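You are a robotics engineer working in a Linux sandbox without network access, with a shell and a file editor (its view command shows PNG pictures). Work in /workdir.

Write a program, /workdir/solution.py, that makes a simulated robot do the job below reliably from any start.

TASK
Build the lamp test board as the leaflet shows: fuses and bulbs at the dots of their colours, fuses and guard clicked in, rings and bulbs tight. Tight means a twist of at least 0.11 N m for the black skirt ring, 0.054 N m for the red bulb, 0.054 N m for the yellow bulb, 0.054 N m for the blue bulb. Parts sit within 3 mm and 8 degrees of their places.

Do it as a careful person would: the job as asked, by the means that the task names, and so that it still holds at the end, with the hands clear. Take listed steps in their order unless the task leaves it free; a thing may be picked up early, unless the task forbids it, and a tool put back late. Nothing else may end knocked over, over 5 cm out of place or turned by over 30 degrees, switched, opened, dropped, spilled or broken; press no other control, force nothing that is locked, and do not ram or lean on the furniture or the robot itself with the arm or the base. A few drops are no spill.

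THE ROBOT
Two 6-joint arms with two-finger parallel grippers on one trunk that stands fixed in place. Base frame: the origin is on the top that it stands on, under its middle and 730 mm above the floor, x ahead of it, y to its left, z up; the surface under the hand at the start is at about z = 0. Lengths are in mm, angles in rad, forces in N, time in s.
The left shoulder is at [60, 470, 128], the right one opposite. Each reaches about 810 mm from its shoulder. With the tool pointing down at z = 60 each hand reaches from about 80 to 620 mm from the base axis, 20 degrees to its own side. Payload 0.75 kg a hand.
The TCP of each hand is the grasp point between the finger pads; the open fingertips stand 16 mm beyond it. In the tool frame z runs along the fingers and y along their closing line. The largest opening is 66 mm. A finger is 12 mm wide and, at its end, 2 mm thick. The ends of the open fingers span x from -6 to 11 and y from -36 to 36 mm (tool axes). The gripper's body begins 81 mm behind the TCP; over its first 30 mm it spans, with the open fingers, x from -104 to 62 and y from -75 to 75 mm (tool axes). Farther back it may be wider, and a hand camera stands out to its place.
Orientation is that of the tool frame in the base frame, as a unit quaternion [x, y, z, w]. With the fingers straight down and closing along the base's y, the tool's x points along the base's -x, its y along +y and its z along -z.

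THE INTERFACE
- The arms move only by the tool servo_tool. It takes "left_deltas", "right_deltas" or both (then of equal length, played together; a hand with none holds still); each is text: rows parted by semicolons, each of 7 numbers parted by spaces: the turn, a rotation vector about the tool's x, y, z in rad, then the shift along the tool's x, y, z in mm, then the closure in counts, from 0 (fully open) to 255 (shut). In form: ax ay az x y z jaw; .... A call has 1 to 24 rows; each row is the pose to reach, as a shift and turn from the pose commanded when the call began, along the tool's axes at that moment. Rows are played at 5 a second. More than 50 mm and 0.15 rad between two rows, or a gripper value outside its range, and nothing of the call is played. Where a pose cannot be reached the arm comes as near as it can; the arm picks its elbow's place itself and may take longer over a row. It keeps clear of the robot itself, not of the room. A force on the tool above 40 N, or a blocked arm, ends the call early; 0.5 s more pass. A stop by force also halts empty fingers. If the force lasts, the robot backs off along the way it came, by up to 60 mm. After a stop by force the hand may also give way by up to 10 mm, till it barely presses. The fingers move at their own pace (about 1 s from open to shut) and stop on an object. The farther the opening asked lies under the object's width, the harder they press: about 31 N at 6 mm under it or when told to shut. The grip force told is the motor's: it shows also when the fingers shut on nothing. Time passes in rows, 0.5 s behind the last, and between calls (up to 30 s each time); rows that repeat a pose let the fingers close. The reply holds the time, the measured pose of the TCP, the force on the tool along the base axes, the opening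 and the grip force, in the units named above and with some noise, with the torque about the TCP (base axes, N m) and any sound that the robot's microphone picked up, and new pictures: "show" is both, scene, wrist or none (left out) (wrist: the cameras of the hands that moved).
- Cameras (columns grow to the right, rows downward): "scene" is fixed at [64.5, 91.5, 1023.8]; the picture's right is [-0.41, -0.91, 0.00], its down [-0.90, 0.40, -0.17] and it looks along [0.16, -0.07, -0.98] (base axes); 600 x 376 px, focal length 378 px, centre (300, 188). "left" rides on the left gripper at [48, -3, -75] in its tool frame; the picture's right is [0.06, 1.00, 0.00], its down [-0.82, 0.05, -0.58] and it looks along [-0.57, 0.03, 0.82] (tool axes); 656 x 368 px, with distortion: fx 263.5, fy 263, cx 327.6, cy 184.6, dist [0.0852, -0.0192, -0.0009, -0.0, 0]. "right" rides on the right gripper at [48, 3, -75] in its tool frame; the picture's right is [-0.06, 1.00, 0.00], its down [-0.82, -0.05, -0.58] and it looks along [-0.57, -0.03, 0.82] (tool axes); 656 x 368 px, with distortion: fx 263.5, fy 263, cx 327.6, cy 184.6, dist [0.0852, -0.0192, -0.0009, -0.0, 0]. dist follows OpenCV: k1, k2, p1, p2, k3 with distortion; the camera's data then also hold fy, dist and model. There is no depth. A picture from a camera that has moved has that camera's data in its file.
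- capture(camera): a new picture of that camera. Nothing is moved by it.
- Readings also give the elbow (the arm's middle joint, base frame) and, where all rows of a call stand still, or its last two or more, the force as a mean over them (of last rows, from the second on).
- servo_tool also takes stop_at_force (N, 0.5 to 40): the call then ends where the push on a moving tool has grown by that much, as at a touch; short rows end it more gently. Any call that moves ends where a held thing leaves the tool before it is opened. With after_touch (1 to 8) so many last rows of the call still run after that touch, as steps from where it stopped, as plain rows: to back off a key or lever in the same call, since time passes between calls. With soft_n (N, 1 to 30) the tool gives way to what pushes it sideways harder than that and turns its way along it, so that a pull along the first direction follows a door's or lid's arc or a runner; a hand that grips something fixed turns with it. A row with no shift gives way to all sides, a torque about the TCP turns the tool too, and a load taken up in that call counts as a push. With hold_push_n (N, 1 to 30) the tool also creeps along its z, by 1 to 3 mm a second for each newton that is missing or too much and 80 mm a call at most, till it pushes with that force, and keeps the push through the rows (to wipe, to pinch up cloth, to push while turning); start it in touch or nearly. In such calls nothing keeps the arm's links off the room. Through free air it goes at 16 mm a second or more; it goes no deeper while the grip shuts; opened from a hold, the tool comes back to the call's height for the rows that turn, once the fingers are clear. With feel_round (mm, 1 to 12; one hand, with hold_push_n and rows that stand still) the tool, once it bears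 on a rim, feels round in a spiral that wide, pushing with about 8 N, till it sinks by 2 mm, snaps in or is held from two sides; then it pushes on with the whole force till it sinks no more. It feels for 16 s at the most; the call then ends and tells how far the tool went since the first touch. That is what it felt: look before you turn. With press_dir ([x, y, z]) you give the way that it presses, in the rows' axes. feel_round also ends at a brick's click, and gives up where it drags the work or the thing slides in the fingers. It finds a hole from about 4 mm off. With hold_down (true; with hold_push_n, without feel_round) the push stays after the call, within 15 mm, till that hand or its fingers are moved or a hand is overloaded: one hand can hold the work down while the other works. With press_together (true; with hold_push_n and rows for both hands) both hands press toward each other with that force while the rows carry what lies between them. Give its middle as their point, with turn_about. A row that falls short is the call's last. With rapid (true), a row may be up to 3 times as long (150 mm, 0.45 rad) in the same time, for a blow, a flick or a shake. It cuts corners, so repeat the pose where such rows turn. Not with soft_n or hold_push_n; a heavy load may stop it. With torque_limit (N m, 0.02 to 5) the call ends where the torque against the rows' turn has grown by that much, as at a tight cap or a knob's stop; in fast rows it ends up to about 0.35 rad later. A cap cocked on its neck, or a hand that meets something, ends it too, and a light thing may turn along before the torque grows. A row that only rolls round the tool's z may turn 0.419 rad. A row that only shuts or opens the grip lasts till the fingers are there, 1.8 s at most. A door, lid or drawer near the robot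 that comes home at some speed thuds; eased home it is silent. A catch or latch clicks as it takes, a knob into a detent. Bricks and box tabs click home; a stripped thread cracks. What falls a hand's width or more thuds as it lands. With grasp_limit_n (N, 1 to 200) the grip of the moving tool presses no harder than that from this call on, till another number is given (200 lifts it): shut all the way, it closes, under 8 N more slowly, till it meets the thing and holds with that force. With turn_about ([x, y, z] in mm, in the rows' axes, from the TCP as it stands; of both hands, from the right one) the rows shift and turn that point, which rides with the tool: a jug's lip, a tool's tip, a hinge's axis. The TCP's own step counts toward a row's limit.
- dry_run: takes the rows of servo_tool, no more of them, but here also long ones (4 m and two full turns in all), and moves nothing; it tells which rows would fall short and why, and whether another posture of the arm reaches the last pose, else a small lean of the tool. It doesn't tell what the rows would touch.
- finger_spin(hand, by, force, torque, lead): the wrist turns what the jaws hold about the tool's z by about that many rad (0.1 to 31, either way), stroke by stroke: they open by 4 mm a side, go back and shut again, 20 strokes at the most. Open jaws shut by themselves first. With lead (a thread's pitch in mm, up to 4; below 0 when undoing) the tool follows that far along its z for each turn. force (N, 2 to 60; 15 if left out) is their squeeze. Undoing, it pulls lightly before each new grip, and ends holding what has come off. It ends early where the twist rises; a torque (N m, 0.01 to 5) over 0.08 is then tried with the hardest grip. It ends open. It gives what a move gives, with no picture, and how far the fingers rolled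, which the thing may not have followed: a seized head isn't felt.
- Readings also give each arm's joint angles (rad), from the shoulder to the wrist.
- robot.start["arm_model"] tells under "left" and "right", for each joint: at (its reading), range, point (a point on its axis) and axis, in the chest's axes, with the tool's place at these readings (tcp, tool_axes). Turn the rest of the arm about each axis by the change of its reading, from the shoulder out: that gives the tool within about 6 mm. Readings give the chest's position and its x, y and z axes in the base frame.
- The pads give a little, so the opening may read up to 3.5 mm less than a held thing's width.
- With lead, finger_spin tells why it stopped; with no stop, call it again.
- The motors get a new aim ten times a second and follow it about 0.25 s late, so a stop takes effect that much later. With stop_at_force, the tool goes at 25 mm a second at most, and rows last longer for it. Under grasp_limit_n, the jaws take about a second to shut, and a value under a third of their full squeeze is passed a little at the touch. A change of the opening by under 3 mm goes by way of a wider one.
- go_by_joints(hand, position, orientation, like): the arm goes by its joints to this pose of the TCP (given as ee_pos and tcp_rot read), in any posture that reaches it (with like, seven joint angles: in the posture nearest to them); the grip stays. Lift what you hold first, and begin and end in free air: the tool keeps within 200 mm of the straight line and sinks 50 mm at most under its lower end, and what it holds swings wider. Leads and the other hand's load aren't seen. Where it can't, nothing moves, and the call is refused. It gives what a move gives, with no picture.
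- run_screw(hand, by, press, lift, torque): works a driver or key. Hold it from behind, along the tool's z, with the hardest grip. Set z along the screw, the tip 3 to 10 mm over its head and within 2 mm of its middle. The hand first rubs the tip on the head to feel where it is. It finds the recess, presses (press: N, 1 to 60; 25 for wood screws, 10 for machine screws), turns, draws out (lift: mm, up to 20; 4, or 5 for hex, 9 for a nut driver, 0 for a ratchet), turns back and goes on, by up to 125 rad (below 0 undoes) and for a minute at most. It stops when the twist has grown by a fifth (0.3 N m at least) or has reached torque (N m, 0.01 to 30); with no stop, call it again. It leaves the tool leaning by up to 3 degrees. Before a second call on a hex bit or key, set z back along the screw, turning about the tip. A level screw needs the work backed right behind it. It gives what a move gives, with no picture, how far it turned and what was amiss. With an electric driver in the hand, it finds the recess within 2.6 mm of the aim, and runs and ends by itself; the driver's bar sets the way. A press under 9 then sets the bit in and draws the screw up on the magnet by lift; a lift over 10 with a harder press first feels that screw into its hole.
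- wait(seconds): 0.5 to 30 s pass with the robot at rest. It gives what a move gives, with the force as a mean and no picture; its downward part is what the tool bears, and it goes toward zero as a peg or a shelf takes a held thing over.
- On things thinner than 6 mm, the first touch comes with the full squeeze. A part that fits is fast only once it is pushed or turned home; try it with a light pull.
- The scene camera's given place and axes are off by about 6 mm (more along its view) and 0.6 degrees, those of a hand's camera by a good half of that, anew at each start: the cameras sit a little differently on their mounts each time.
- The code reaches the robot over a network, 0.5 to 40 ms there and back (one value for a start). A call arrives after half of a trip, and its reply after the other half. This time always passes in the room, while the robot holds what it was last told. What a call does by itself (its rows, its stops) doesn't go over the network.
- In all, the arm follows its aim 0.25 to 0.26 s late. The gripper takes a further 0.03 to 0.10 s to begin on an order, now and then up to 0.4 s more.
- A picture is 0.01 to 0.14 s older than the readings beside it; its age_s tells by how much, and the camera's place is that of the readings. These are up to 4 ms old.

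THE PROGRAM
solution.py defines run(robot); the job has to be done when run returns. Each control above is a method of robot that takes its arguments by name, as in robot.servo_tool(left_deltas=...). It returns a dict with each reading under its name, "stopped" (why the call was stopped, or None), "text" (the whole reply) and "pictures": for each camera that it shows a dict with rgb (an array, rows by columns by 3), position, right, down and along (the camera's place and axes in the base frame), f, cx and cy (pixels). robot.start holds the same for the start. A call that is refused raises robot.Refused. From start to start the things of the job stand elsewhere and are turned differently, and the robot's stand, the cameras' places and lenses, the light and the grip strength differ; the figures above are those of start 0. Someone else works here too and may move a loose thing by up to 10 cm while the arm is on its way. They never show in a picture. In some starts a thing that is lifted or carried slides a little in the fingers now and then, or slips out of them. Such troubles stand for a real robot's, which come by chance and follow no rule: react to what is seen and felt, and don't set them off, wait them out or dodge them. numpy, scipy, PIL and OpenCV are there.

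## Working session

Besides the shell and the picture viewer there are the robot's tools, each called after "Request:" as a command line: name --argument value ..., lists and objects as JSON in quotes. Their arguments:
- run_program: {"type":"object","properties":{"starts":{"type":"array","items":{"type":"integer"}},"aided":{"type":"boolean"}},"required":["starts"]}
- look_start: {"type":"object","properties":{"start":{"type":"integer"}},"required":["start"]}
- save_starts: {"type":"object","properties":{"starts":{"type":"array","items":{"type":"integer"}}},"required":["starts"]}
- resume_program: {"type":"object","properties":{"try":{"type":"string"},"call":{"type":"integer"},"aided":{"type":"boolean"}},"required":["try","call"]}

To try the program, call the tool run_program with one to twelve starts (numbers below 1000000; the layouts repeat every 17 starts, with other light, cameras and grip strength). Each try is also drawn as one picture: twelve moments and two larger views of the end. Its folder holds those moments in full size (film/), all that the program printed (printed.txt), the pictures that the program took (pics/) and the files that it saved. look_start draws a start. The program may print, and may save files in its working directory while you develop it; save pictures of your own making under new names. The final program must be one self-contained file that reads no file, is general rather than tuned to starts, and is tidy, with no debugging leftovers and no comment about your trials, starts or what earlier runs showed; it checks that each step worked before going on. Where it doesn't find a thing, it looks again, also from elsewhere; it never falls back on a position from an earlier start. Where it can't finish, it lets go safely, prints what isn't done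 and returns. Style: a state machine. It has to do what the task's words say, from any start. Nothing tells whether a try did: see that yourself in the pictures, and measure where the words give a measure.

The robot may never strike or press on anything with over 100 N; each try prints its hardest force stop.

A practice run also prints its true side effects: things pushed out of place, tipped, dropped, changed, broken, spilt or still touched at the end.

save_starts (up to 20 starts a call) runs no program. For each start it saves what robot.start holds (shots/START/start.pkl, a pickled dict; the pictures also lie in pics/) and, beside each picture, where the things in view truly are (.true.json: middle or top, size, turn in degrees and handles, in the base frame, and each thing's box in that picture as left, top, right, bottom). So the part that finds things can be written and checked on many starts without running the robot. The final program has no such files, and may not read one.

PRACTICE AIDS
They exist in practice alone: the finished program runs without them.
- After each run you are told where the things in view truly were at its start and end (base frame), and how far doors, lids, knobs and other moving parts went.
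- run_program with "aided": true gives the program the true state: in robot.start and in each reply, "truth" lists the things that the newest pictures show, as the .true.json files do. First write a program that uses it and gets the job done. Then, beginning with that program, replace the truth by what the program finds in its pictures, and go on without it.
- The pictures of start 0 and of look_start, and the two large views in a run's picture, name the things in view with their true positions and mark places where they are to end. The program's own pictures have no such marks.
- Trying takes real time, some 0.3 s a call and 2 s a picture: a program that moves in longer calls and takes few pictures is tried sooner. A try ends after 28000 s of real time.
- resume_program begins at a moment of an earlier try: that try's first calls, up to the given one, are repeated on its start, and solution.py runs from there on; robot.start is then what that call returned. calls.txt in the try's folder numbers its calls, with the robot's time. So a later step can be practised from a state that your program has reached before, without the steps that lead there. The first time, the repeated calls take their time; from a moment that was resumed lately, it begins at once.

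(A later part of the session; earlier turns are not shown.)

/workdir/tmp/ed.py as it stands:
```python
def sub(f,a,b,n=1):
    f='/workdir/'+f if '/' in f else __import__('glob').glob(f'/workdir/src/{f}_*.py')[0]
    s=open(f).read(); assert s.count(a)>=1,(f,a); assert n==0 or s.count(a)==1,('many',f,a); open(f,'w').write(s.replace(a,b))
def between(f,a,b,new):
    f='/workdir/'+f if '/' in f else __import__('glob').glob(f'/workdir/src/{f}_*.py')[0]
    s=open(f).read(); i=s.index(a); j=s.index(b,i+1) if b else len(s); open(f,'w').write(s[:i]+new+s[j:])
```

```bash
cd /workdir && wc -l src/*.py && ls tmp | head -100
```

```text
    94 src/a_geom.py
   326 src/b_view.py
   317 src/c_arm.py
    46 src/d_fingers.py
    98 src/e_board.py
    94 src/f_room.py
   395 src/g_parts.py
   246 src/h_station.py
   163 src/i_plan.py
   587 src/j_job.py
  2366 total
a.png
b.png
ba.py
ba2.py
baseviews.pkl
bu.pkl
bu.py
bu2.py
bu3.py
cal.py
col.py
cu.py
det.py
dims.py
dr.py
dr2.py
dz.py
e1.py
e2.py
e30.py
e31.py
e32.py
e33.py
ed.py
fing.py
flow.py
kerr.py
kin.py
ld.py
lg.sh
load.py
mk.py
mont.py
mv.py
pins.py
pk.py
pl.py
poses.pkl
rf.py
sh.pkl
sh.py
sh2.py
sh3.py
sh4.py
show.py
sim.py
sol.py
sq.py
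st.py
stock.py
sv.pkl
sv.py
sv2.py
sv3.py
sv4.py
tg.py
v.py
w
w.sh
x.py
```

```bash
cd /workdir && cat tmp/e33.py && cat build.py && cat tmp/sim.py
```

```text
from ed import *
sub('c','''    def rest(self):
''','''    def wiggle(self, angle):
        """Rolls the tool to and fro under a light push."""
        for way in (angle, -angle):
            self.play([self.sinking_aim(TOUCH) + way * share * ROLL for share in (0.5, 1, 1, 0.5, 0)])

    def rest(self):
''')
sub('g','''    slack = 3.0  # by''','''    wiggle = 0.0  # by how much it is turned to and fro to make it drop in
    slack = 3.0  # by''')
sub('g','bore, slack = 13.2, 2.4','bore, wiggle, slack = 13.2, 0.08, 2.4')
sub('j','''        miss = pose_step(inverse(self.goal) @ arm.tool @ self.grip)
        if kind.clicks:
''','''        if kind.wiggle:
            arm.wiggle(kind.wiggle)
            #D state(arm, 'sunk', self.goal @ inverse(self.grip))
        miss = pose_step(inverse(self.goal) @ arm.tool @ self.grip)
        if kind.clicks:
''')
sub('j','self.drifts.append((arm.tool[:3, 3] - gate[:3, 3]) * [1, 1, 0])','self.drifts.append(np.clip(arm.tool[:3, 3] - gate[:3, 3], -1.2, 1.2) * [1, 1, 0])')
sub('j','''            fits.append(kind.refit(view, fit.pose, view.hidden))
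''','''            if kind.askew and fit.score > 0.8 and length(miss[3:5]) > 0.085:
                fits = [fit]
                break
            fits.append(kind.refit(view, fit.pose, view.hidden))
''')
sub('g','(0.3 + lean_cost(pitch), self.grip(0, pitch, 18.5))','(0.8 + lean_cost(pitch), self.grip(0, pitch, 18.5))')
sub('g','(0.6 + lean_cost(pitch), shift(aside','(0.4 + lean_cost(pitch) + abs(aside) / 10, shift(aside')
sub('g','for aside in (-1, 4)]','for aside in (0, -2, 4)]')
sub('h','''        self.wedged = False''','''        self.doubtful = False  # it was seen only faintly, so something taller may stand in its place
        self.wedged = False''')
sub('j','''        station.travel(arm, raised(tool, self.rise_over(plan.source, tool)))
        view = station.look(arm)
''','''        doubtful, self.part.doubtful = self.part.doubtful, False
        station.travel(arm, raised(tool, self.rise_over(plan.source, tool) + 50 * doubtful))
        view = station.look(arm)
''')
sub('j','if fit.score < 0.7 - 0.01 * self.seat.tries:','if fit.score < 0.7 - 0.01 * self.seat.tries - 0.05 * doubtful:')
sub('j','if length(step[:3]) > 10 or length(step[3:]) > 0.3:','if doubtful or length(step[:3]) > 10 or length(step[3:]) > 0.3:')
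between('h','''        places, ranked = list(doubted), []''','''    def see_board''','''        places, ranked = list(doubted) * 3, []
        for fit in fits:
            middle = apply(fit.pose, kind.middle)
            if len(ranked) < 20 and count_near(middle, places) < 1 + 2 * kind.floats:
                places.append(middle)
                ranked.append((evidence_for(kind, fit, views, masks), middle, fit.pose))
        places = []
        for evidence, middle, T in sorted(ranked, key=lambda entry: -entry[0]):
            #D if not count_near(middle, places) and evidence > 0.48: log('stock', kind.name, evidence, truth_error(kind, T))
            if missing and evidence > (0.55 if len(views) > 1 else 0.6) and not count_near(middle, places):
                part = missing.pop()
                part.pose, part.doubtful = T, evidence < 0.68
                places.append(middle)
                self.finds.append((kind, T))

''')
sub('h','''class Part:
''','''def count_near(place, others):
    return sum(length((place - other)[:2]) < 18 for other in others)


def evidence_for(kind, fit, views, masks):
    """How well all pictures that show its place bear out a fit. Places far from the kit count less."""
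    middle = apply(fit.pose, kind.middle)
    checks = [kind.fit(view, fit.pose, hidden=mask) for view, mask in zip(views, masks)
              if unit(view.camera[:3, 3] - middle)[2] > 0.55 and view.shows(view.project(middle), mask)]
    scores = [check.score for check in checks if check.share > 0.6]
    remote = np.clip(max(middle[0] - 560, -middle[0] - 20, abs(middle[1]) - 450) / 1000, 0, 0.1)
    return (sum(scores) + fit.score + 0.5) / (len(scores) + 2) - remote


class Part:
''')
import sys,glob,re
parts=[re.sub(r'^from [a-z]_\w+ import \*\n+','',open(f).read()) for f in sorted(glob.glob('src/[a-z]_*.py'))]
s='\n\n'.join(p.rstrip('\n')+'\n' for p in parts)
saved=[a for a in sys.argv[1:] if a.endswith('.pkz')]; sys.argv=[a for a in sys.argv if a not in saved]
if len(sys.argv)>1:
    s=re.sub(r'(?m)^(\s*)#D ',r'\1',s)
    s+='\n\n'+open('dev/hooks.py').read()+'\n'+'\n'.join(open(f'dev/{a}.py').read() for a in sys.argv[1:])
    for f in saved:
        import base64; n,name=re.search(r'state_(\d+)_(\w+)',f).groups(); s+=f'\nSAVED_N={n}; SAVED_STATE={name!r}\nSAVED={base64.b64encode(open(f,"rb").read())!r}\n'
else:
    s=re.sub(r'(?m)^\s*#D .*\n','',s)
open('solution.py','w').write(s); compile(s,'solution.py','exec'); print(len(s.split('\n')),'lines')
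# a kinematic stand-in robot to catch code errors offline
import sys,pickle; sys.path[:0]=['.','tmp']
import numpy as np,os
os.makedirs('tmp/w',exist_ok=True)
from load import picture,pics,events,Fake
run='/workdir/runs/008_start4'; P=pics(run); EV=[e for e in events(run) if e['kind']=='view']; F=Fake(run); os.chdir('tmp/w'); sys.path.insert(0,'/workdir')
import solution as s
class R:
    Refused=KeyError
    def __init__(r):
        r.start=F.start; r.k=0; r.ch={n:s.Chain(r.start['arm_model'][n],r.start['chest position']) for n in('left','right')}
        r.q={n:np.array(r.start[n+'_joint angles'])[s.JOINTS] for n in r.ch}
    def reply(r,show=None):
        if show and r.k<26: e=EV[r.k]; r.q[e['arm']]=e['q']+r.ch[e['arm']].sag(e['q'])
        d=dict(r.start,stopped=None,text='',pictures={})
        for n,q in r.q.items():
            q=q-r.ch[n].sag(q);T=r.ch[n].tool(q); d[n+'_joint angles']=np.insert(q,2,0); d[n+'_ee_pos']=T[:3,3]; d[n+'_tcp_rot']=s.Rotation.from_matrix(T[:3,:3]).as_quat()
        if show: p=picture(P[r.k%len(P)]); r.k+=1; p['rgb']=p['rgb']*(r.k<=26); d['pictures']={'left':p,'right':p}
        return d
    def go_by_joints(r,**k): return r.reply()
    def dry_run(r,**k): return dict(text="")
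    def servo_tool(r,show=None,**k):
        for n in r.q:
            if n+'_deltas' in k:
                v=np.array(k[n+'_deltas'].split(';')[-1].split(),float); r.q[n]=r.ch[n].solve(r.ch[n].tool(r.q[n])@s.step_pose(np.r_[v[3:6],v[:3]]))
        return r.reply(show)
s.run(R()); print(open('log.txt').read()[-int(sys.argv[1]):])
```

```bash
cd /workdir && python3 build.py common t10 && timeout 500 python3 tmp/sim.py 300; cat src/j_job.py | head -330
```

```text
2471 lines
Not done: red fuse, yellow fuse, blue fuse, guard, cream foot at the red dot, cream foot at the yellow dot, cream foot at the blue dot, brass shell at the red dot, brass shell at the yellow dot, brass shell at the blue dot, black ring at the red dot, black ring at the yellow dot, black ring at the blue dot, red bulb at the red dot, yellow bulb at the yellow dot, blue bulb at the blue dot
p158 0s]   seen 0.00 1.00 [-0.  0. -0.  0.  0. -0.] (-0,-5,-0;-2)
[179 p158 0s] -- search
[234 p208 0s] -- choose
[234 p208 0s] -- search
[282 p252 0s] -- choose
[282 p252 0s] -- search
[330 p296 0s] -- choose
[330 p296 0s] -- finish
[331 p296 0s] -- report
[331 p296 0s] real 91.59 cpu 91.67 MB 352

from i_plan import *

# ---------------------------------------------------------------- the job

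NUDGES = ((0, 0), (0, 0), (0, 0), (1, 0), (-1, 0), (0, 1), (0, -1))  # mm, for the tries at putting a part in
MOST_TRIES, MOST_TROUBLES, MOST_TOWS = 16, 40, 4
TOWING_LAG = 11.0  # mm by which the soft arm trails its aim under the base's friction
SLOW = 0.04  # rad a row: the wrist overshoots a stop by about a row, and slipping fingers shove the lamp aside


class Seat:
    """The place of one part on the base."""

    def __init__(self, kind, x, y, name):
        self.kind, self.name = kind, name
        self.pose = shift(x, y, kind.seat_height)
        self.done, self.tries = False, 0


def leaflet():
    """The steps of the leaflet in their order, each as a list of seats."""
    fuses, bulbs = [Fuse(colour) for colour in COLOURS], [Bulb(colour) for colour in COLOURS]
    steps = [[Seat(fuse, (i - 1) * FUSE_STEP, FUSE_Y, fuse.name) for i, fuse in enumerate(fuses)],
             [Seat(Guard(), 0, FUSE_Y, "guard")]]
    for kinds in ([Foot()] * 3, [Shell()] * 3, [Ring()] * 3, bulbs):
        steps.append([Seat(kind, (i - 1) * LAMP_STEP, LAMP_Y, f"{kind.name} at the {COLOURS[i]} dot") for i, kind in enumerate(kinds)])
    return steps


class Job:
    """The state machine. Each state is a method that returns the next one."""

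    def __init__(self, robot):
        self.steps = leaflet()
        self.seats = [seat for step in self.steps for seat in step]
        self.station = Station(robot, [Part(seat.kind) for seat in self.seats])
        self.barred, self.doubted, self.troubles, self.tows = [], [], 0, 0
        self.seat = self.part = self.plan = self.arm = self.sweep = None
        self.grip = None  # the pose of the held part in the tool's axes
        self.goal = None  # where the part is to go, as the last picture showed it
        self.lost_at = None
        self.drifts, self.snaps, self.tamped = [], 0, False
        self.turned, self.stalls = 0.0, 0

    def run(self, state=None):
        state = state or self.survey
        while state is not None:
            #D on_state(self, state)
            try:
                state = state()
            except (Trouble, self.station.robot.Refused) as trouble:
                #D log('TROUBLE', trouble)
                self.troubles += 1
                state = self.recover if self.troubles < MOST_TROUBLES and state != self.finish else self.report

    @property
    def kind(self):
        return self.seat.kind

    @property
    def load(self):
        return None if self.grip is None else apply(self.grip, self.kind.corners)

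    def holds(self):
        return abs(self.arm.width - self.kind.width_in(self.plan.grip) + 1) < 3

    def clicked(self):
        return self.arm.snaps > self.snaps

    # -------- finding things

    def survey(self):
        station = self.station
        for spots in (SURVEY, SECOND_SURVEY):
            for arm, goal in station.rounds(spots):
                station.survey_from(arm, goal)
            if station.sightings:
                station.study_board()
                #D event('calibrated', offsets=[a.offsets for a in self.station.arms], mounts=[a.mount for a in self.station.arms], board=self.station.board)
                return self.take_stock
        return self.finish

    def take_stock(self):
        station = self.station
        for kind in sorted(dict.fromkeys(seat.kind for seat in self.seats[::-1]), key=lambda kind: isinstance(kind, Guard)):
            station.take_stock(kind, [view for _, view in station.views])
        station.chart()
        return self.tow_base

    def tow_base(self):
        """Draws the bare base away from where no arm has room to work on it."""
        station = self.station
        self.tows += 1
        if self.tows > MOST_TOWS or awkwardness(station.arms, station.board) < 5 * self.tows:
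            return self.choose
        tow = Tow(station)
        #D log('TOW', awkwardness(station.arms, station.board), tow.way, tow.arm.name, lp(tow.tool))
        if not tow.way.any():
            return self.choose
        arm = self.arm = tow.arm
        arm.jaw = opening = 2 * BLOCK_HALF[1] + 14
        station.travel(arm, raised(tow.tool, 40))
        arm.line_up(tow.tool, 4.0, 1.0)
        arm.sink(tow.tool, 2)
        arm.set_jaw(0)
        arm.rest()
        #D state(arm, 'closed', tow.tool)
        if abs(arm.width - 2 * BLOCK_HALF[1]) < 4:
            grip = inverse(arm.tool) @ station.board
            arm.move(shift(*tow.way + TOWING_LAG * unit(tow.way)) @ arm.tool, 8.0)
            arm.rest()
            station.move_board(arm.tool @ grip)
        #D state(arm, 'towed', shift(*tow.way) @ tow.tool)
        arm.set_jaw(opening)
        arm.move(raised(arm.tool, 40), 20.0)
        return self.find_base

    def lookouts(self, place, arms=None):
        """Arms and poses from which to look for a thing: first over its last place, then all round."""
        station = self.station
        near = [] if place is None else [(self.arm, station.viewpoint(self.arm, place, 280, roll)) for roll in (0.0, 2.0, -2.0)]
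        return [(arm, goal) for arm, goal in near + station.rounds(SURVEY + SECOND_SURVEY, arms) if goal is not None]

    def search(self):
        station = self.station
        for arm, goal in self.lookouts(self.lost_at):
            arm.jaw = OPEN
            station.take_stock(self.kind, [station.look_from(arm, goal)], True, self.doubted)
            if self.part.pose is not None:
                station.chart()
                break
        else:
            self.doubted = []
            self.seat.tries += 5
        self.lost_at = None
        return self.choose

    def find_base(self):
        station = self.station
        on_board = [apply(inverse(station.board) @ part.pose, part.kind.corners) for part in station.parts if part.seat]
        for arm, goal in self.lookouts(station.board[:3, 3], [self.arm]):
            station.travel(arm, goal, self.load)
            view = station.look(arm)
            held = [] if self.grip is None else [apply(arm.tool, self.load)]
            fit = find_board(view, lambda board: view.hidden_with(held + [apply(board, body) for body in on_board]))
            if fit is not None:
                station.move_board(view.camera @ fit.local)
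                return self.go_on
        return self.finish

    def see_seat(self, view):
        """The seat's pose as a picture shows it, or None if the base is not where it was."""
        held = [] if self.grip is None else [apply(self.arm.tool, self.load)]
        board = self.station.see_board(view, self.seat.pose[:3, 3], held)
        return None if board is None else board @ self.seat.pose

    def see_held(self, view, above=-np.inf):
        arm, fits = self.arm, []
        for spread, reaches in ((self.kind.held_spread, (12, 4, 2.5)), ([5, 1, 5, 0.02, 0.25, 0.15], (26, 10, 4, 2.5))):
            fits.append(self.kind.fit(view, arm.tool @ self.grip, np.array(spread), reaches, axes=arm.tool[:3, :3], above=above))
            if fits[0].support > 0.75:
                break
        fit = fits[-1] if fits[-1].support > fits[0].support + 0.08 else fits[0]
        #D log('  held', fit.score, fit.support, fits.index(fit), fit.values[:3], np.degrees(fit.values[3:]), 'handle', apply(inverse(arm.tool) @ fit.pose, self.kind.handle))
        if fit.support > 0.6:
            self.grip = inverse(arm.tool) @ fit.pose

    # -------- taking a part to its seat

    def pairs(self, seats):
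        """Which part goes to which of these like seats: from left to right, but one that lies at a seat stays there."""
        def cost(seat, part):
            way = 100 * X if part.pose is None else (self.station.board @ seat.pose)[:3, 3] - part.middle
            return way[1] ** 2 - 1e6 * (length(way[:2]) < 40)

        parts = [part for part in self.station.parts if part.kind is seats[0].kind and part.seat is None]
        return zip(seats, min(itertools.permutations(parts), key=lambda order: sum(map(cost, seats, order))))

    def choose(self):
        """Takes up the easiest seat of the leaflet's next step, but first a part that lies about on the base."""
        station = self.station
        seats = next((step for step in ([seat for seat in step if not seat.done] for step in self.steps) if step), None)
        if seats is None:
            return self.finish
        options = [(Plan() if part.pose is None else Planner(station, part, station.board @ seat.pose, self.barred).plan(), seat, part)
                   for kind in dict.fromkeys(seat.kind for seat in seats)
                   for seat, part in self.pairs([seat for seat in seats if seat.kind is kind])]
        self.plan, self.seat, self.part = min(options, key=lambda option: option[0].cost - 50 * station.lies_on_board(option[2]))
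        self.seat.tries += 1
        if self.seat.tries > MOST_TRIES:
            return self.finish
        if self.plan.arm is None:
            self.part.pose, self.barred = None, []
            return self.search
        self.arm = self.plan.arm
        #D log('PLAN', self.seat.name, self.plan.cost, self.arm.name, self.plan.final, lp(self.plan.source), lp(self.plan.target), lp(self.plan.grip))
        return self.size_up if self.stance_unknown() else self.approach

    def stance_unknown(self):
        return self.kind.stances is not None and length((self.part.middle - self.part.sized_up_at)[:2]) > 5 + self.seat.tries

    def size_up(self):
        """Looks at a bulb from three sides, since from above its ball hides which way it points."""
        kind, part, middles, votes = self.kind, self.part, [], 0.0
        for view in self.station.side_views(self.arm, part):
            fit = kind.refit(view, part.pose, view.hidden)
            if fit.score > 0.55:
                middles.append(apply(fit.pose, kind.middle))
                votes = votes + kind.votes(view, middles[-1])
            #D log('  sized', fit.score, np.max(votes), np.degrees(turn_vector(kind.stances[np.argmax(votes)])), truth_error(kind, fit.pose))
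            if len(middles) == 3:
                break
        part.sized_up_at = np.mean(middles or [part.middle], 0)
        part.pose = kind.standing(part.sized_up_at, votes, part.pose[:3, 2])
        self.seat.tries -= 0.75
        return self.choose

    def rise_over(self, T, tool):
        """How far the tool must rise for its fingers to hover over the part in this pose."""
        return apply(T, self.kind.corners)[:, 2].max() + FINGER_END + HOVER - tool[2, 3]

    def approach(self):
        station, arm, kind, plan = self.station, self.arm, self.kind, self.plan
        station.make_way_for(arm)
        for T in (plan.target, plan.source):
            tool = T @ inverse(plan.grip)
            if not arm.can_take([arm.solve(raised(tool, height)) for height in (50, 25, -4)]).all():
                self.barred.append((arm, tool))
                self.seat.tries -= 0.75
                return self.choose
        arm.jaw = kind.opening_for(plan.grip)
        doubtful, self.part.doubtful = self.part.doubtful, False
        station.travel(arm, raised(tool, self.rise_over(plan.source, tool) + 50 * doubtful))
        view = station.look(arm)
        fit = kind.refit(view, plan.source, view.hidden)
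        if length((plan.source - plan.target)[:2, 3]) < 6:
            fit = best_of([fit, kind.fit_seated(view, plan.source)])
        #D log('  seen', fit.score, fit.share, lp(inverse(plan.source) @ fit.pose), truth_error(kind, fit.pose))
        if fit.score < 0.7 - 0.01 * self.seat.tries - 0.05 * doubtful:
            self.lost_at, self.part.pose = self.part.middle, None
            self.doubted.append(self.lost_at)
            return self.search
        self.part.pose = kind.turned_like(fit.pose, plan.source)
        step = pose_step(inverse(plan.source) @ self.part.pose)
        if doubtful or length(step[:3]) > 10 or length(step[3:]) > 0.3:
            return self.choose
        plan.source = self.part.pose
        return self.grasp

    def grasp(self):
        arm = self.arm
        tool = self.part.pose @ inverse(self.plan.grip)
        arm.line_up(tool, 3.0, 1.0)
        for _ in range(3):
            arm.sink(tool)
            arm.rest()
            if arm.tool[2, 3] < tool[2, 3] + 1.5:
                break
        grip = inverse(arm.tool) @ self.part.pose
        #D state(arm, 'grasp', tool)
        landed = arm.tool[2, 3] > tool[2, 3] + 6
        if not landed:
            arm.set_jaw(0)
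        #D state(arm, 'closed', tool)
        if landed or not self.holds():
            self.part.wedged = arm.width > self.kind.width + 2 and bool(self.kind.end_grips())
            self.barred.append((arm, tool))
            raise Trouble(f"the fingers missed the {self.kind.name}")
        self.grip, self.part.pose, self.part.wedged, self.part.sized_up_at = grip, None, False, np.inf
        self.drifts, self.snaps, self.tamped, self.turned, self.stalls = [], arm.snaps, False, 0.0, 0
        arm.move(raised(arm.tool, max(42 - apply(arm.tool, self.load)[:, 2].min(), 25)), 20.0)
        return self.carry

    def carry(self):
        self.goal = self.plan.target
        self.station.travel(self.arm, raised(self.goal @ inverse(self.grip), self.kind.entry + HOVER), self.load)
        return self.aim

    def put_back(self):
        self.plan.target, self.plan.final, self.drifts = self.plan.source, False, []
        return self.carry

    def aim(self):
        station = self.station
        view = station.look(self.arm)
        if not self.holds():
            raise Trouble(f"the {self.kind.name} has left the fingers")
        self.see_held(view)
        if self.plan.final:
            turn_in_seat = inverse(station.board @ self.seat.pose) @ self.plan.target
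            seat = self.see_seat(view)
            if seat is None:
                return self.find_base
            self.goal, self.plan.target = seat @ turn_in_seat, station.board @ self.seat.pose @ turn_in_seat
        return self.insert

    def insert(self):
        arm, kind = self.arm, self.kind
        nudge = np.r_[NUDGES[len(self.drifts)], 0] * (not kind.clicks) - sum(self.drifts) / (len(self.drifts) + 1)
        gate = shift(*nudge) @ raised(self.goal @ inverse(self.grip), kind.entry)
        arm.line_up(gate, 5.0, 0.6 if self.plan.final else 1.5)
        #D state(arm, 'lined', self.goal @ inverse(self.grip), arm.aside(gate))
        arm.sink(gate, kind.entry + 3)
        #D state(arm, 'sunk', self.goal @ inverse(self.grip))
        if not self.plan.final:
            return self.release
        if kind.wiggle:
            arm.wiggle(kind.wiggle)
            #D state(arm, 'sunk', self.goal @ inverse(self.grip))
        miss = pose_step(inverse(self.goal) @ arm.tool @ self.grip)
        if kind.clicks:
            if self.clicked() or miss[2] < 8 and abs(miss[0]) < kind.end_play:
                return self.press
        else:
            if miss[2] < 3 and (miss[2] > 1.5 or length(miss[:2]) > 1.5):
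                self.see_held(self.station.look(arm), kind.sunk)
                miss = pose_step(inverse(self.goal) @ arm.tool @ self.grip)
                #D log('  again', miss[:3], np.degrees(miss[3:]), truth_on_board(self.seat))
            if miss[2] < kind.slack and length(miss[3:5]) < 0.09:
                return self.release
        self.drifts.append(np.clip(arm.tool[:3, 3] - gate[:3, 3], -1.2, 1.2) * [1, 1, 0])
        arm.rest()
        arm.move(raised(gate, HOVER), 20.0)
        return self.aim if len(self.drifts) < len(NUDGES) else self.put_back

    def press_home(self, forces, lowest):
        """Presses harder and harder, till once more after the click or till the tool is too low."""
        arm = self.arm
        for force in forces:
            heard = self.clicked()
```

```bash
cd /workdir && sed -n 331,600p src/j_job.py; cat dev/t10.py dev/hooks.py dev/common.py
```

```text
            arm.press(force)
            #D log(f'  press {force}', arm.tool[2, 3] - lowest, arm.force)
            if heard or arm.tool[2, 3] < lowest:
                return

    def press(self):
        self.press_home((12, 17, 22), (self.goal @ inverse(self.grip))[2, 3] - 2)
        return self.release

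    def release(self):
        arm, part = self.arm, self.part
        arm.rest()
        part.pose, self.grip = arm.tool @ self.grip, None
        part.seat = self.seat if self.plan.final else None
        arm.set_jaw(self.kind.opening_for(self.plan.grip))
        arm.move(raised(arm.tool, self.rise_over(part.pose, arm.tool)), 20.0)
        return self.check if self.plan.final else self.choose

    # -------- checking and fastening

    def views_of_seat(self):
        station, arm = self.station, self.arm
        arm.jaw = OPEN
        place = (station.board @ self.seat.pose)[:3, 3]
        if length(arm.tool[:3, 3] - place) < 130:
            yield station.look(arm)
        for roll in (1.3, -1.3, 0.0):
            goal = station.viewpoint(arm, place, 150, roll)
            if goal is not None:
                yield station.look_from(arm, goal)

    def miss_in(self, view, home):
        """The fit of the part near the pose in which it should sit, and its step from there."""
        fit = self.kind.fit_seated(view, home)
        return fit, pose_step(inverse(home) @ fit.pose)

    def check(self):
        """Looks whether the part sits, if need be from several sides."""
        kind, part, fits = self.kind, self.part, []
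        sunk = kind.thread.advance(self.turned) if kind.thread else 0.0
        for view in self.views_of_seat():
            seat = self.see_seat(view)
            if seat is None:
                continue
            self.goal = seat
            fit, miss = self.miss_in(view, raised(seat, -sunk))
            #D log('RESULT', self.seat.name, fit.score, miss[:3], np.degrees(miss[3:]), truth_on_board(self.seat))
            if fit.score > 0.55 and length(miss[:2]) < 3 and -5 < miss[2] < 2.8 and length(miss[3:5]) < 0.085:
                part.pose = raised(self.station.board @ self.seat.pose, -sunk)
                if kind.clicks and not self.clicked() and not self.tamped:
                    return self.tamp
                return self.reach_round if kind.thread else self.tick_off
            if kind.askew and fit.score > 0.8 and length(miss[3:5]) > 0.085:
                fits = [fit]
                break
            fits.append(kind.refit(view, fit.pose, view.hidden))
        if not fits:
            return self.find_base
        best = max(fits, key=lambda fit: fit.score)
        if kind.clicks and self.clicked():
            return self.tick_off
        if self.turned > 0.5 and length(apply(best.pose, kind.middle) - apply(self.goal, kind.middle)) < 12:
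            return self.reach_round
        if kind.clicks and not self.tamped and best.score > 0.45 and length((best.pose - self.goal)[:2, 3]) < 1.5:
            return self.tamp
        part.seat, part.pose, self.lost_at = None, best.pose if best.score > 0.45 else None, self.goal[:3, 3]
        return self.search if part.pose is None else self.choose

    def tamp(self):
        """Presses a part that has not clicked with the tips of the shut fingers."""
        arm = self.arm
        self.tamped = True
        tool = self.plan.target @ inverse(self.plan.grip)
        top = apply(self.goal, self.kind.corners[:, 2].max() * Z)
        tool[:3, 3] = top - tool[:3, :3] @ (3.6, 0, FINGER_END)
        arm.jaw = self.kind.width * 0.3
        self.station.travel(arm, raised(tool, HOVER))
        arm.line_up(raised(tool, 5), 5.0, 0.6)
        arm.sink(raised(tool, 5), 7)
        self.press_home((14, 22, 30), tool[2, 3] - 3)
        arm.rest()
        arm.move(raised(tool, HOVER), 20.0)
        return self.check

    def screwing_pose(self, roll=None):
        kind = self.kind
        return self.sweep.tool_at(apply(self.goal, kind.handle) + (kind.depth - kind.thread.advance(self.turned)) * Z, roll)

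    def reach_round(self):
        """Brings a hand that has room to turn over the part that is to be screwed on."""
        station, sweeps = self.station, []
        for arm in sorted(station.arms, key=lambda arm: length(self.part.middle - arm.chain.shoulder)):
            station.make_way_for(arm)
            sweeps.append(Sweep(station, arm, self.part))
            if sweeps[-1].span > 1:
                break
        self.sweep = max(sweeps, key=lambda sweep: sweep.span)
        #D log('SWEEP', self.sweep.arm.name, self.sweep.first, self.sweep.span)
        if self.sweep.span == 0:
            return self.finish
        self.arm = self.sweep.arm
        self.arm.jaw = OPEN
        tool = self.screwing_pose()
        station.travel(self.arm, raised(tool, self.rise_over(self.part.pose, tool)))
        self.goal = self.see_seat(station.look(self.arm))
        return self.find_base if self.goal is None else self.screw

    def take_hold(self, roll):
        """Turns the open fingers to the begin of a stroke and shuts them, less hard than would turn the base."""
        arm, tool = self.arm, self.screwing_pose(roll)
        arm.trim(pose(arm.tool[:3, :3], np.r_[tool[:2, 3], arm.tool[2, 3]]), 2.0)
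        arm.roll(roll * arm.chain.sense, 0.4)
        if abs(arm.tool[2, 3] - tool[2, 3]) > 3:
            arm.line_up(tool, 0.0, 2.0)
            arm.sink(raised(tool, 1.5))
        arm.trim(pose(tool[:3, :3], np.r_[tool[:2, 3], arm.tool[2, 3]]), 1.0)
        arm.jaw = self.kind.width + 6
        arm.rest()
        arm.set_jaw(0, self.kind.thread.squeeze * (1 + 0.1 * self.stalls))
        if not self.holds():
            raise Trouble(f"the fingers missed the {self.kind.name}")

    def let_go(self):
        self.arm.set_jaw(OPEN)
        self.arm.rest()
        self.arm.fix_aim()

    def lift_off(self):
        self.let_go()
        self.arm.move(raised(self.arm.tool, self.rise_over(self.part.pose, self.arm.tool)), 20.0)

    def stroke_left(self):
        return self.sweep.first + self.sweep.span - self.arm.aim[5] * self.arm.chain.sense

    def twist_by(self, angle, pace, **options):
        """Turns the held part clockwise by so many rad a row; tells whether the twist stopped it."""
        arm = self.arm
        begin = arm.q[5]
        stalled = arm.roll(arm.aim[5] + angle * arm.chain.sense, pace, **options)
        self.turned += (arm.q[5] - begin) * arm.chain.sense
        #D state(arm, 'rolled', self.screwing_pose(), f'by {angle:.2f} turned {self.turned * 100:.0f} tw {arm.twist * 1000:.0f}', stalled)
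        return stalled

    def screw(self):
        """One brisk stroke with a little push, which ends shortly before the thread does."""
        thread = self.kind.thread
        self.take_hold(self.sweep.first)
        self.arm.play([self.arm.sinking_aim(0.007)])
        brisk = min(thread.angle - 0.4 - self.turned, self.sweep.span)
        if brisk > 0.1 and self.stalls == 0 and self.twist_by(brisk, 0.3, torque_limit=thread.limit):
            return self.start_over
        if self.stroke_left() > 0.5 or brisk <= 0.1:
            return self.tighten
        self.let_go()
        return self.screw

    def tighten(self):
        """Turns slowly till the twist stops the wrist twice at the same place."""
        arm, thread = self.arm, self.kind.thread
        centre = arm.tool[:2, 3]
        if self.twist_by(min(0.8, self.stroke_left()), SLOW, torque_limit=thread.limit):
            self.twist_by(-SLOW, SLOW)
            if self.twist_by(0.25, SLOW, torque_limit=thread.limit):
                self.twist_by(2 * SLOW, SLOW)
                self.twist_by(-SLOW / 2 - thread.play / 2, SLOW)
                self.lift_off()
                return self.check_tight
        slipping = length(arm.tool[:2, 3] - centre) > 3 or self.turned > thread.angle + 2 * np.pi * (1 + self.stalls)
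        self.twist_by(-SLOW, SLOW)
        if slipping:
            return self.start_over
        if self.stroke_left() > 0.5:
            return self.tighten
        self.let_go()
        return self.screw

    def start_over(self):
        """Lets go of a part on which the fingers have slipped, since that may have shifted the base."""
        self.stalls += 1
        self.lift_off()
        return self.check if self.stalls < 6 else self.finish

    def check_tight(self):
        """A part that is tight too early and stands too high is cocked."""
        thread, arm = self.kind.thread, self.arm
        view = self.station.look(arm)
        seat = self.see_seat(view)
        if seat is None:
            return self.find_base
        fit, miss = self.miss_in(view, raised(seat, -thread.advance(np.inf)))
        #D log('TIGHT', self.seat.name, f'{self.turned * 100:.0f}', fit.score, miss[:3], truth_on_board(self.seat))
        if self.turned < thread.angle - 0.8 and miss[2] > 1.2:
            return self.unscrew
        self.part.pose = raised(self.station.board @ self.seat.pose, -thread.advance(np.inf))
        return self.tick_off

    def unscrew(self):
        """One stroke back, till a cocked part is free again."""
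        self.take_hold(self.sweep.first + self.sweep.span)
        self.twist_by(-min(self.turned + 1, self.sweep.span), 0.3)
        if self.turned > -0.5:
            self.let_go()
            return self.unscrew
        self.turned = 0.0
        return self.start_over

    def tick_off(self):
        self.seat.done = True
        self.barred, self.doubted = [], []
        return self.choose

    # -------- trouble and the end

    def recover(self):
        """After a stop, a miss or a slip: gets the hand clear and goes on from what still holds."""
        arm = self.arm
        if arm is None:
            return self.survey if self.station.board is None else self.choose
        if self.grip is not None and self.holds():
            arm.retreat(30)
            self.barred.append((arm, self.plan.target @ inverse(self.plan.grip)))
            return self.carry if len(self.barred) % 3 else self.put_back
        dropped = self.grip is not None
        if dropped:
            seat = self.station.board @ self.seat.pose
            self.lost_at, self.grip = arm.tool[:3, 3] * [1, 1, 0], None
            if self.plan.final and length((self.lost_at - seat[:3, 3])[:2]) < 25:
                self.part.pose, self.part.seat = seat, self.seat
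        if arm.jaw == 0:
            arm.set_jaw(min(arm.width + 17, OPEN))
        arm.retreat(np.clip(SAFE_HEIGHT + 20 - arm.tool[2, 3], 10, 70))
        return self.search if dropped and self.part.seat is None else self.go_on

    def go_on(self):
        """Takes the job up again after a break."""
        if self.part is None:
            return self.tow_base
        if self.grip is not None:
            return self.put_back
        return self.check if self.part.seat and not self.seat.done else self.choose

    def finish(self):
        if self.grip is not None:
            self.seat.tries = MOST_TRIES
            return self.put_back
        for arm in sorted(self.station.arms, key=lambda arm: arm is not self.arm):
            self.station.park(arm)
        return self.report

    def report(self):
        undone = [seat.name for seat in self.seats if not seat.done]
        print("Not done: " + ", ".join(undone) if undone else "The lamp test board is built.")
        return None


def run(robot):
    Job(robot).run()
_on_state=on_state
def on_state(job,state):
    _on_state(job,state)
    done=sum(s.done for s in job.seats)
    if done!=getattr(on_state,'done',-1): on_state.done,on_state.t=done,SPY.clock
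    if on_state.t==0 and 'SAVED' in globals(): on_state.t=SPY.clock
    if SPY.clock>1900 or SPY.clock-on_state.t>420: raise SystemExit
import pickle, time, traceback
EVENTS = []
_logf = open('log.txt', 'w')
np.set_printoptions(precision=2, suppress=True, linewidth=200)
class Spy:
    def __init__(s, robot):
        s._r = robot; s.start = robot.start; s.Refused = robot.Refused; s.n = 0; s.pics = 0; s.clock = 0; s.truth = robot.start.get('truth')
        global SPY; SPY = s
    def __getattr__(s, name):
        def call(**kw):
            s.n += 1
            try: r = getattr(s._r, name)(**kw)
            except s.Refused as e:
                log('REFUSED', name, str(e)[:300]); raise
            s.pics += len(r.get('pictures', {})); s.clock = r.get('clock', s.clock); s.last = r
            if r.get('truth'): s.truth = r['truth']
            extra = [l for l in r['text'].split('\n') if not l.startswith(('clock', 'left_', 'right_', 'chest', 'left joints', 'right joints', 'taken'))]
            if any(extra) and name != 'dry_run': log('  >', name, ' | '.join(extra)[:500])
            return r
        return call
def log(*a):
    _logf.write(f'[{SPY.n} p{SPY.pics} {SPY.clock:.0f}s] ' + ' '.join(f'{x:.2f}' if isinstance(x, (float, np.floating)) else str(x) for x in a) + '\n'); _logf.flush()
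def event(kind, **d): EVENTS.append(dict(kind=kind, n=SPY.n, pic=SPY.pics, **d))
def guarded(f, robot):
    t0 = time.time(); c0 = time.process_time(); spy = Spy(robot)
    try: f(spy)
    except SystemExit: print("cut off")
    except Exception: log(traceback.format_exc()); print(traceback.format_exc()[-500:])
    log('real', time.time() - t0, 'cpu', time.process_time() - c0, 'MB', __import__('resource').getrusage(0).ru_maxrss // 1024)
    pickle.dump(EVENTS, open('events.pkl', 'wb'))
def truth_of(kind,T):
    best=None
    for e in EVENTS[::-1]:
        for t in e.get('truth') or []:
            if t['name'].split()[-1]==kind.name.split()[-1] and t['name'].split()[0]==kind.name.split()[0]:
                c=apply(T,(kind.corners.max(0)+kind.corners.min(0))/2); d=c-t['centre']
                if length(d)<25: return t,d
    return None,None
def truth_error(kind,T):
    t,d=truth_of(kind,T)
    if t is None: return f'(none at {T[:3,3].round()})'
    return f"({d[0]:.0f},{d[1]:.0f},{d[2]:.0f};{wrap(np.degrees(heading(T[:3,0]))-t['yaw'],180) if kind.period else 0:.0f})"
def truth_on_board():
    T=SPY.truth or []; b=[t for t in T if 'base' in t['name']]
    if b: truth_on_board.b=b[0]
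    if not hasattr(truth_on_board,'b'): return ''
    b=truth_on_board.b; B=inverse(shift(*b['centre'][:2],0)@spin(np.radians(b['yaw']))); s=f"base {b['centre'][:2]} {b['yaw']}"
    for t in T:
        p=apply(B,t['centre'])
        if t is not b and abs(p[0])<160 and abs(p[1])<75: s+=f" | {t['name'].split()[-1]} {p[0]:.0f},{p[1]:.0f} z{t['foot_top_z'][0]:.0f}-{t['foot_top_z'][1]:.0f} y{t['yaw']-b['yaw']:.0f} t{t['tilt']}"
    return s
def lp(T): return np.r_[T[:3,3],np.degrees(turn_vector(T[:3,:3]))].round(1)
def truth_on_board(seat=None):
    T=SPY.truth or []; b=[t for t in T if 'base' in t['name']]
    if b: truth_on_board.b=b[0]
    if not hasattr(truth_on_board,'b'): return ''
    b=truth_on_board.b; B=inverse(shift(*b['centre'][:2],0)@spin(np.radians(b['yaw']))); s=f"  base {b['centre'][0]:.0f},{b['centre'][1]:.0f} {b['yaw']:.0f}"
    for t in T:
        p=apply(B,t['centre'])
        if t is not b and abs(p[0])<160 and abs(p[1])<75 and (seat is None or length(p[:2]-seat.pose[:2,3])<24): s+=f" | {t['name'].split()[-1]} {p[0]:.0f},{p[1]:.0f} z{t['foot_top_z'][0]:.0f}-{t['foot_top_z'][1]:.0f} y{t['yaw']-b['yaw']:.0f} t{t['tilt']}"
    return s
def state(a,tag,goal,*more): log(' ',tag,a.tool[:3,3]-goal[:3,3],'w',a.width,a.grip,'F',a.force,'tw',a.twist,'lead',((a.aim-a.q-a.chain.sag(a.q))*1000).round(),*more)
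def felt(a):
    r=SPY.last
    if a.name+'_torque' not in r: return ''
    return (-a.chain.jacobian(a.q).T@np.r_[r[a.name+'_ft_force'],1000*np.array(r[a.name+'_torque'])]/STIFFNESS*1000).round()
def on_state(job,state):
    n=state.__name__; log('--',n)
    if n in ('choose','reach_round','recover','search','tamp','check','finish'):
        S=job.station; keep=S.views,S.finger_fits,S.robot; S.views,S.finger_fits,S.robot=[],{},None; places=S.room.places; S.room.places=None
        for a in S.arms: a.robot=None
        import zlib; open(f'state_{SPY.n}_{n}.pkz','wb').write(zlib.compress(dumps(job)))
        S.views,S.finger_fits,S.robot=keep; S.room.places=places
        for a in S.arms: a.robot=S.robot
import io
def dumps(o):
    class P(pickle.Pickler):
        def persistent_id(s,x): return x.__name__ if isinstance(x,type) and globals().get(x.__name__) is x and x.__module__==Job.__module__ else None
    f=io.BytesIO(); P(f).dump(o); return f.getvalue()
def loads(b):
    class U(pickle.Unpickler):
        def persistent_load(s,n): return globals()[n]
    return U(io.BytesIO(b)).load()
def resumed(robot):
    import zlib,base64; job=loads(zlib.decompress(base64.b64decode(SAVED))); S=job.station; S.robot=robot; S.room.places=Room().places; SPY.n=SAVED_N
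    for a in S.arms: a.robot=robot
    event('start',start=None,truth=robot.truth); return job
def main(robot):
    if 'SAVED' in globals(): job=resumed(robot); return job.run(getattr(job,SAVED_STATE))
    event('start',start={k:v for k,v in robot.start.items() if k!='pictures'},truth=robot.truth)
    job=Job(robot); prepare(job); job.run()
def prepare(job): pass
def run(robot): guarded(main,robot)
```

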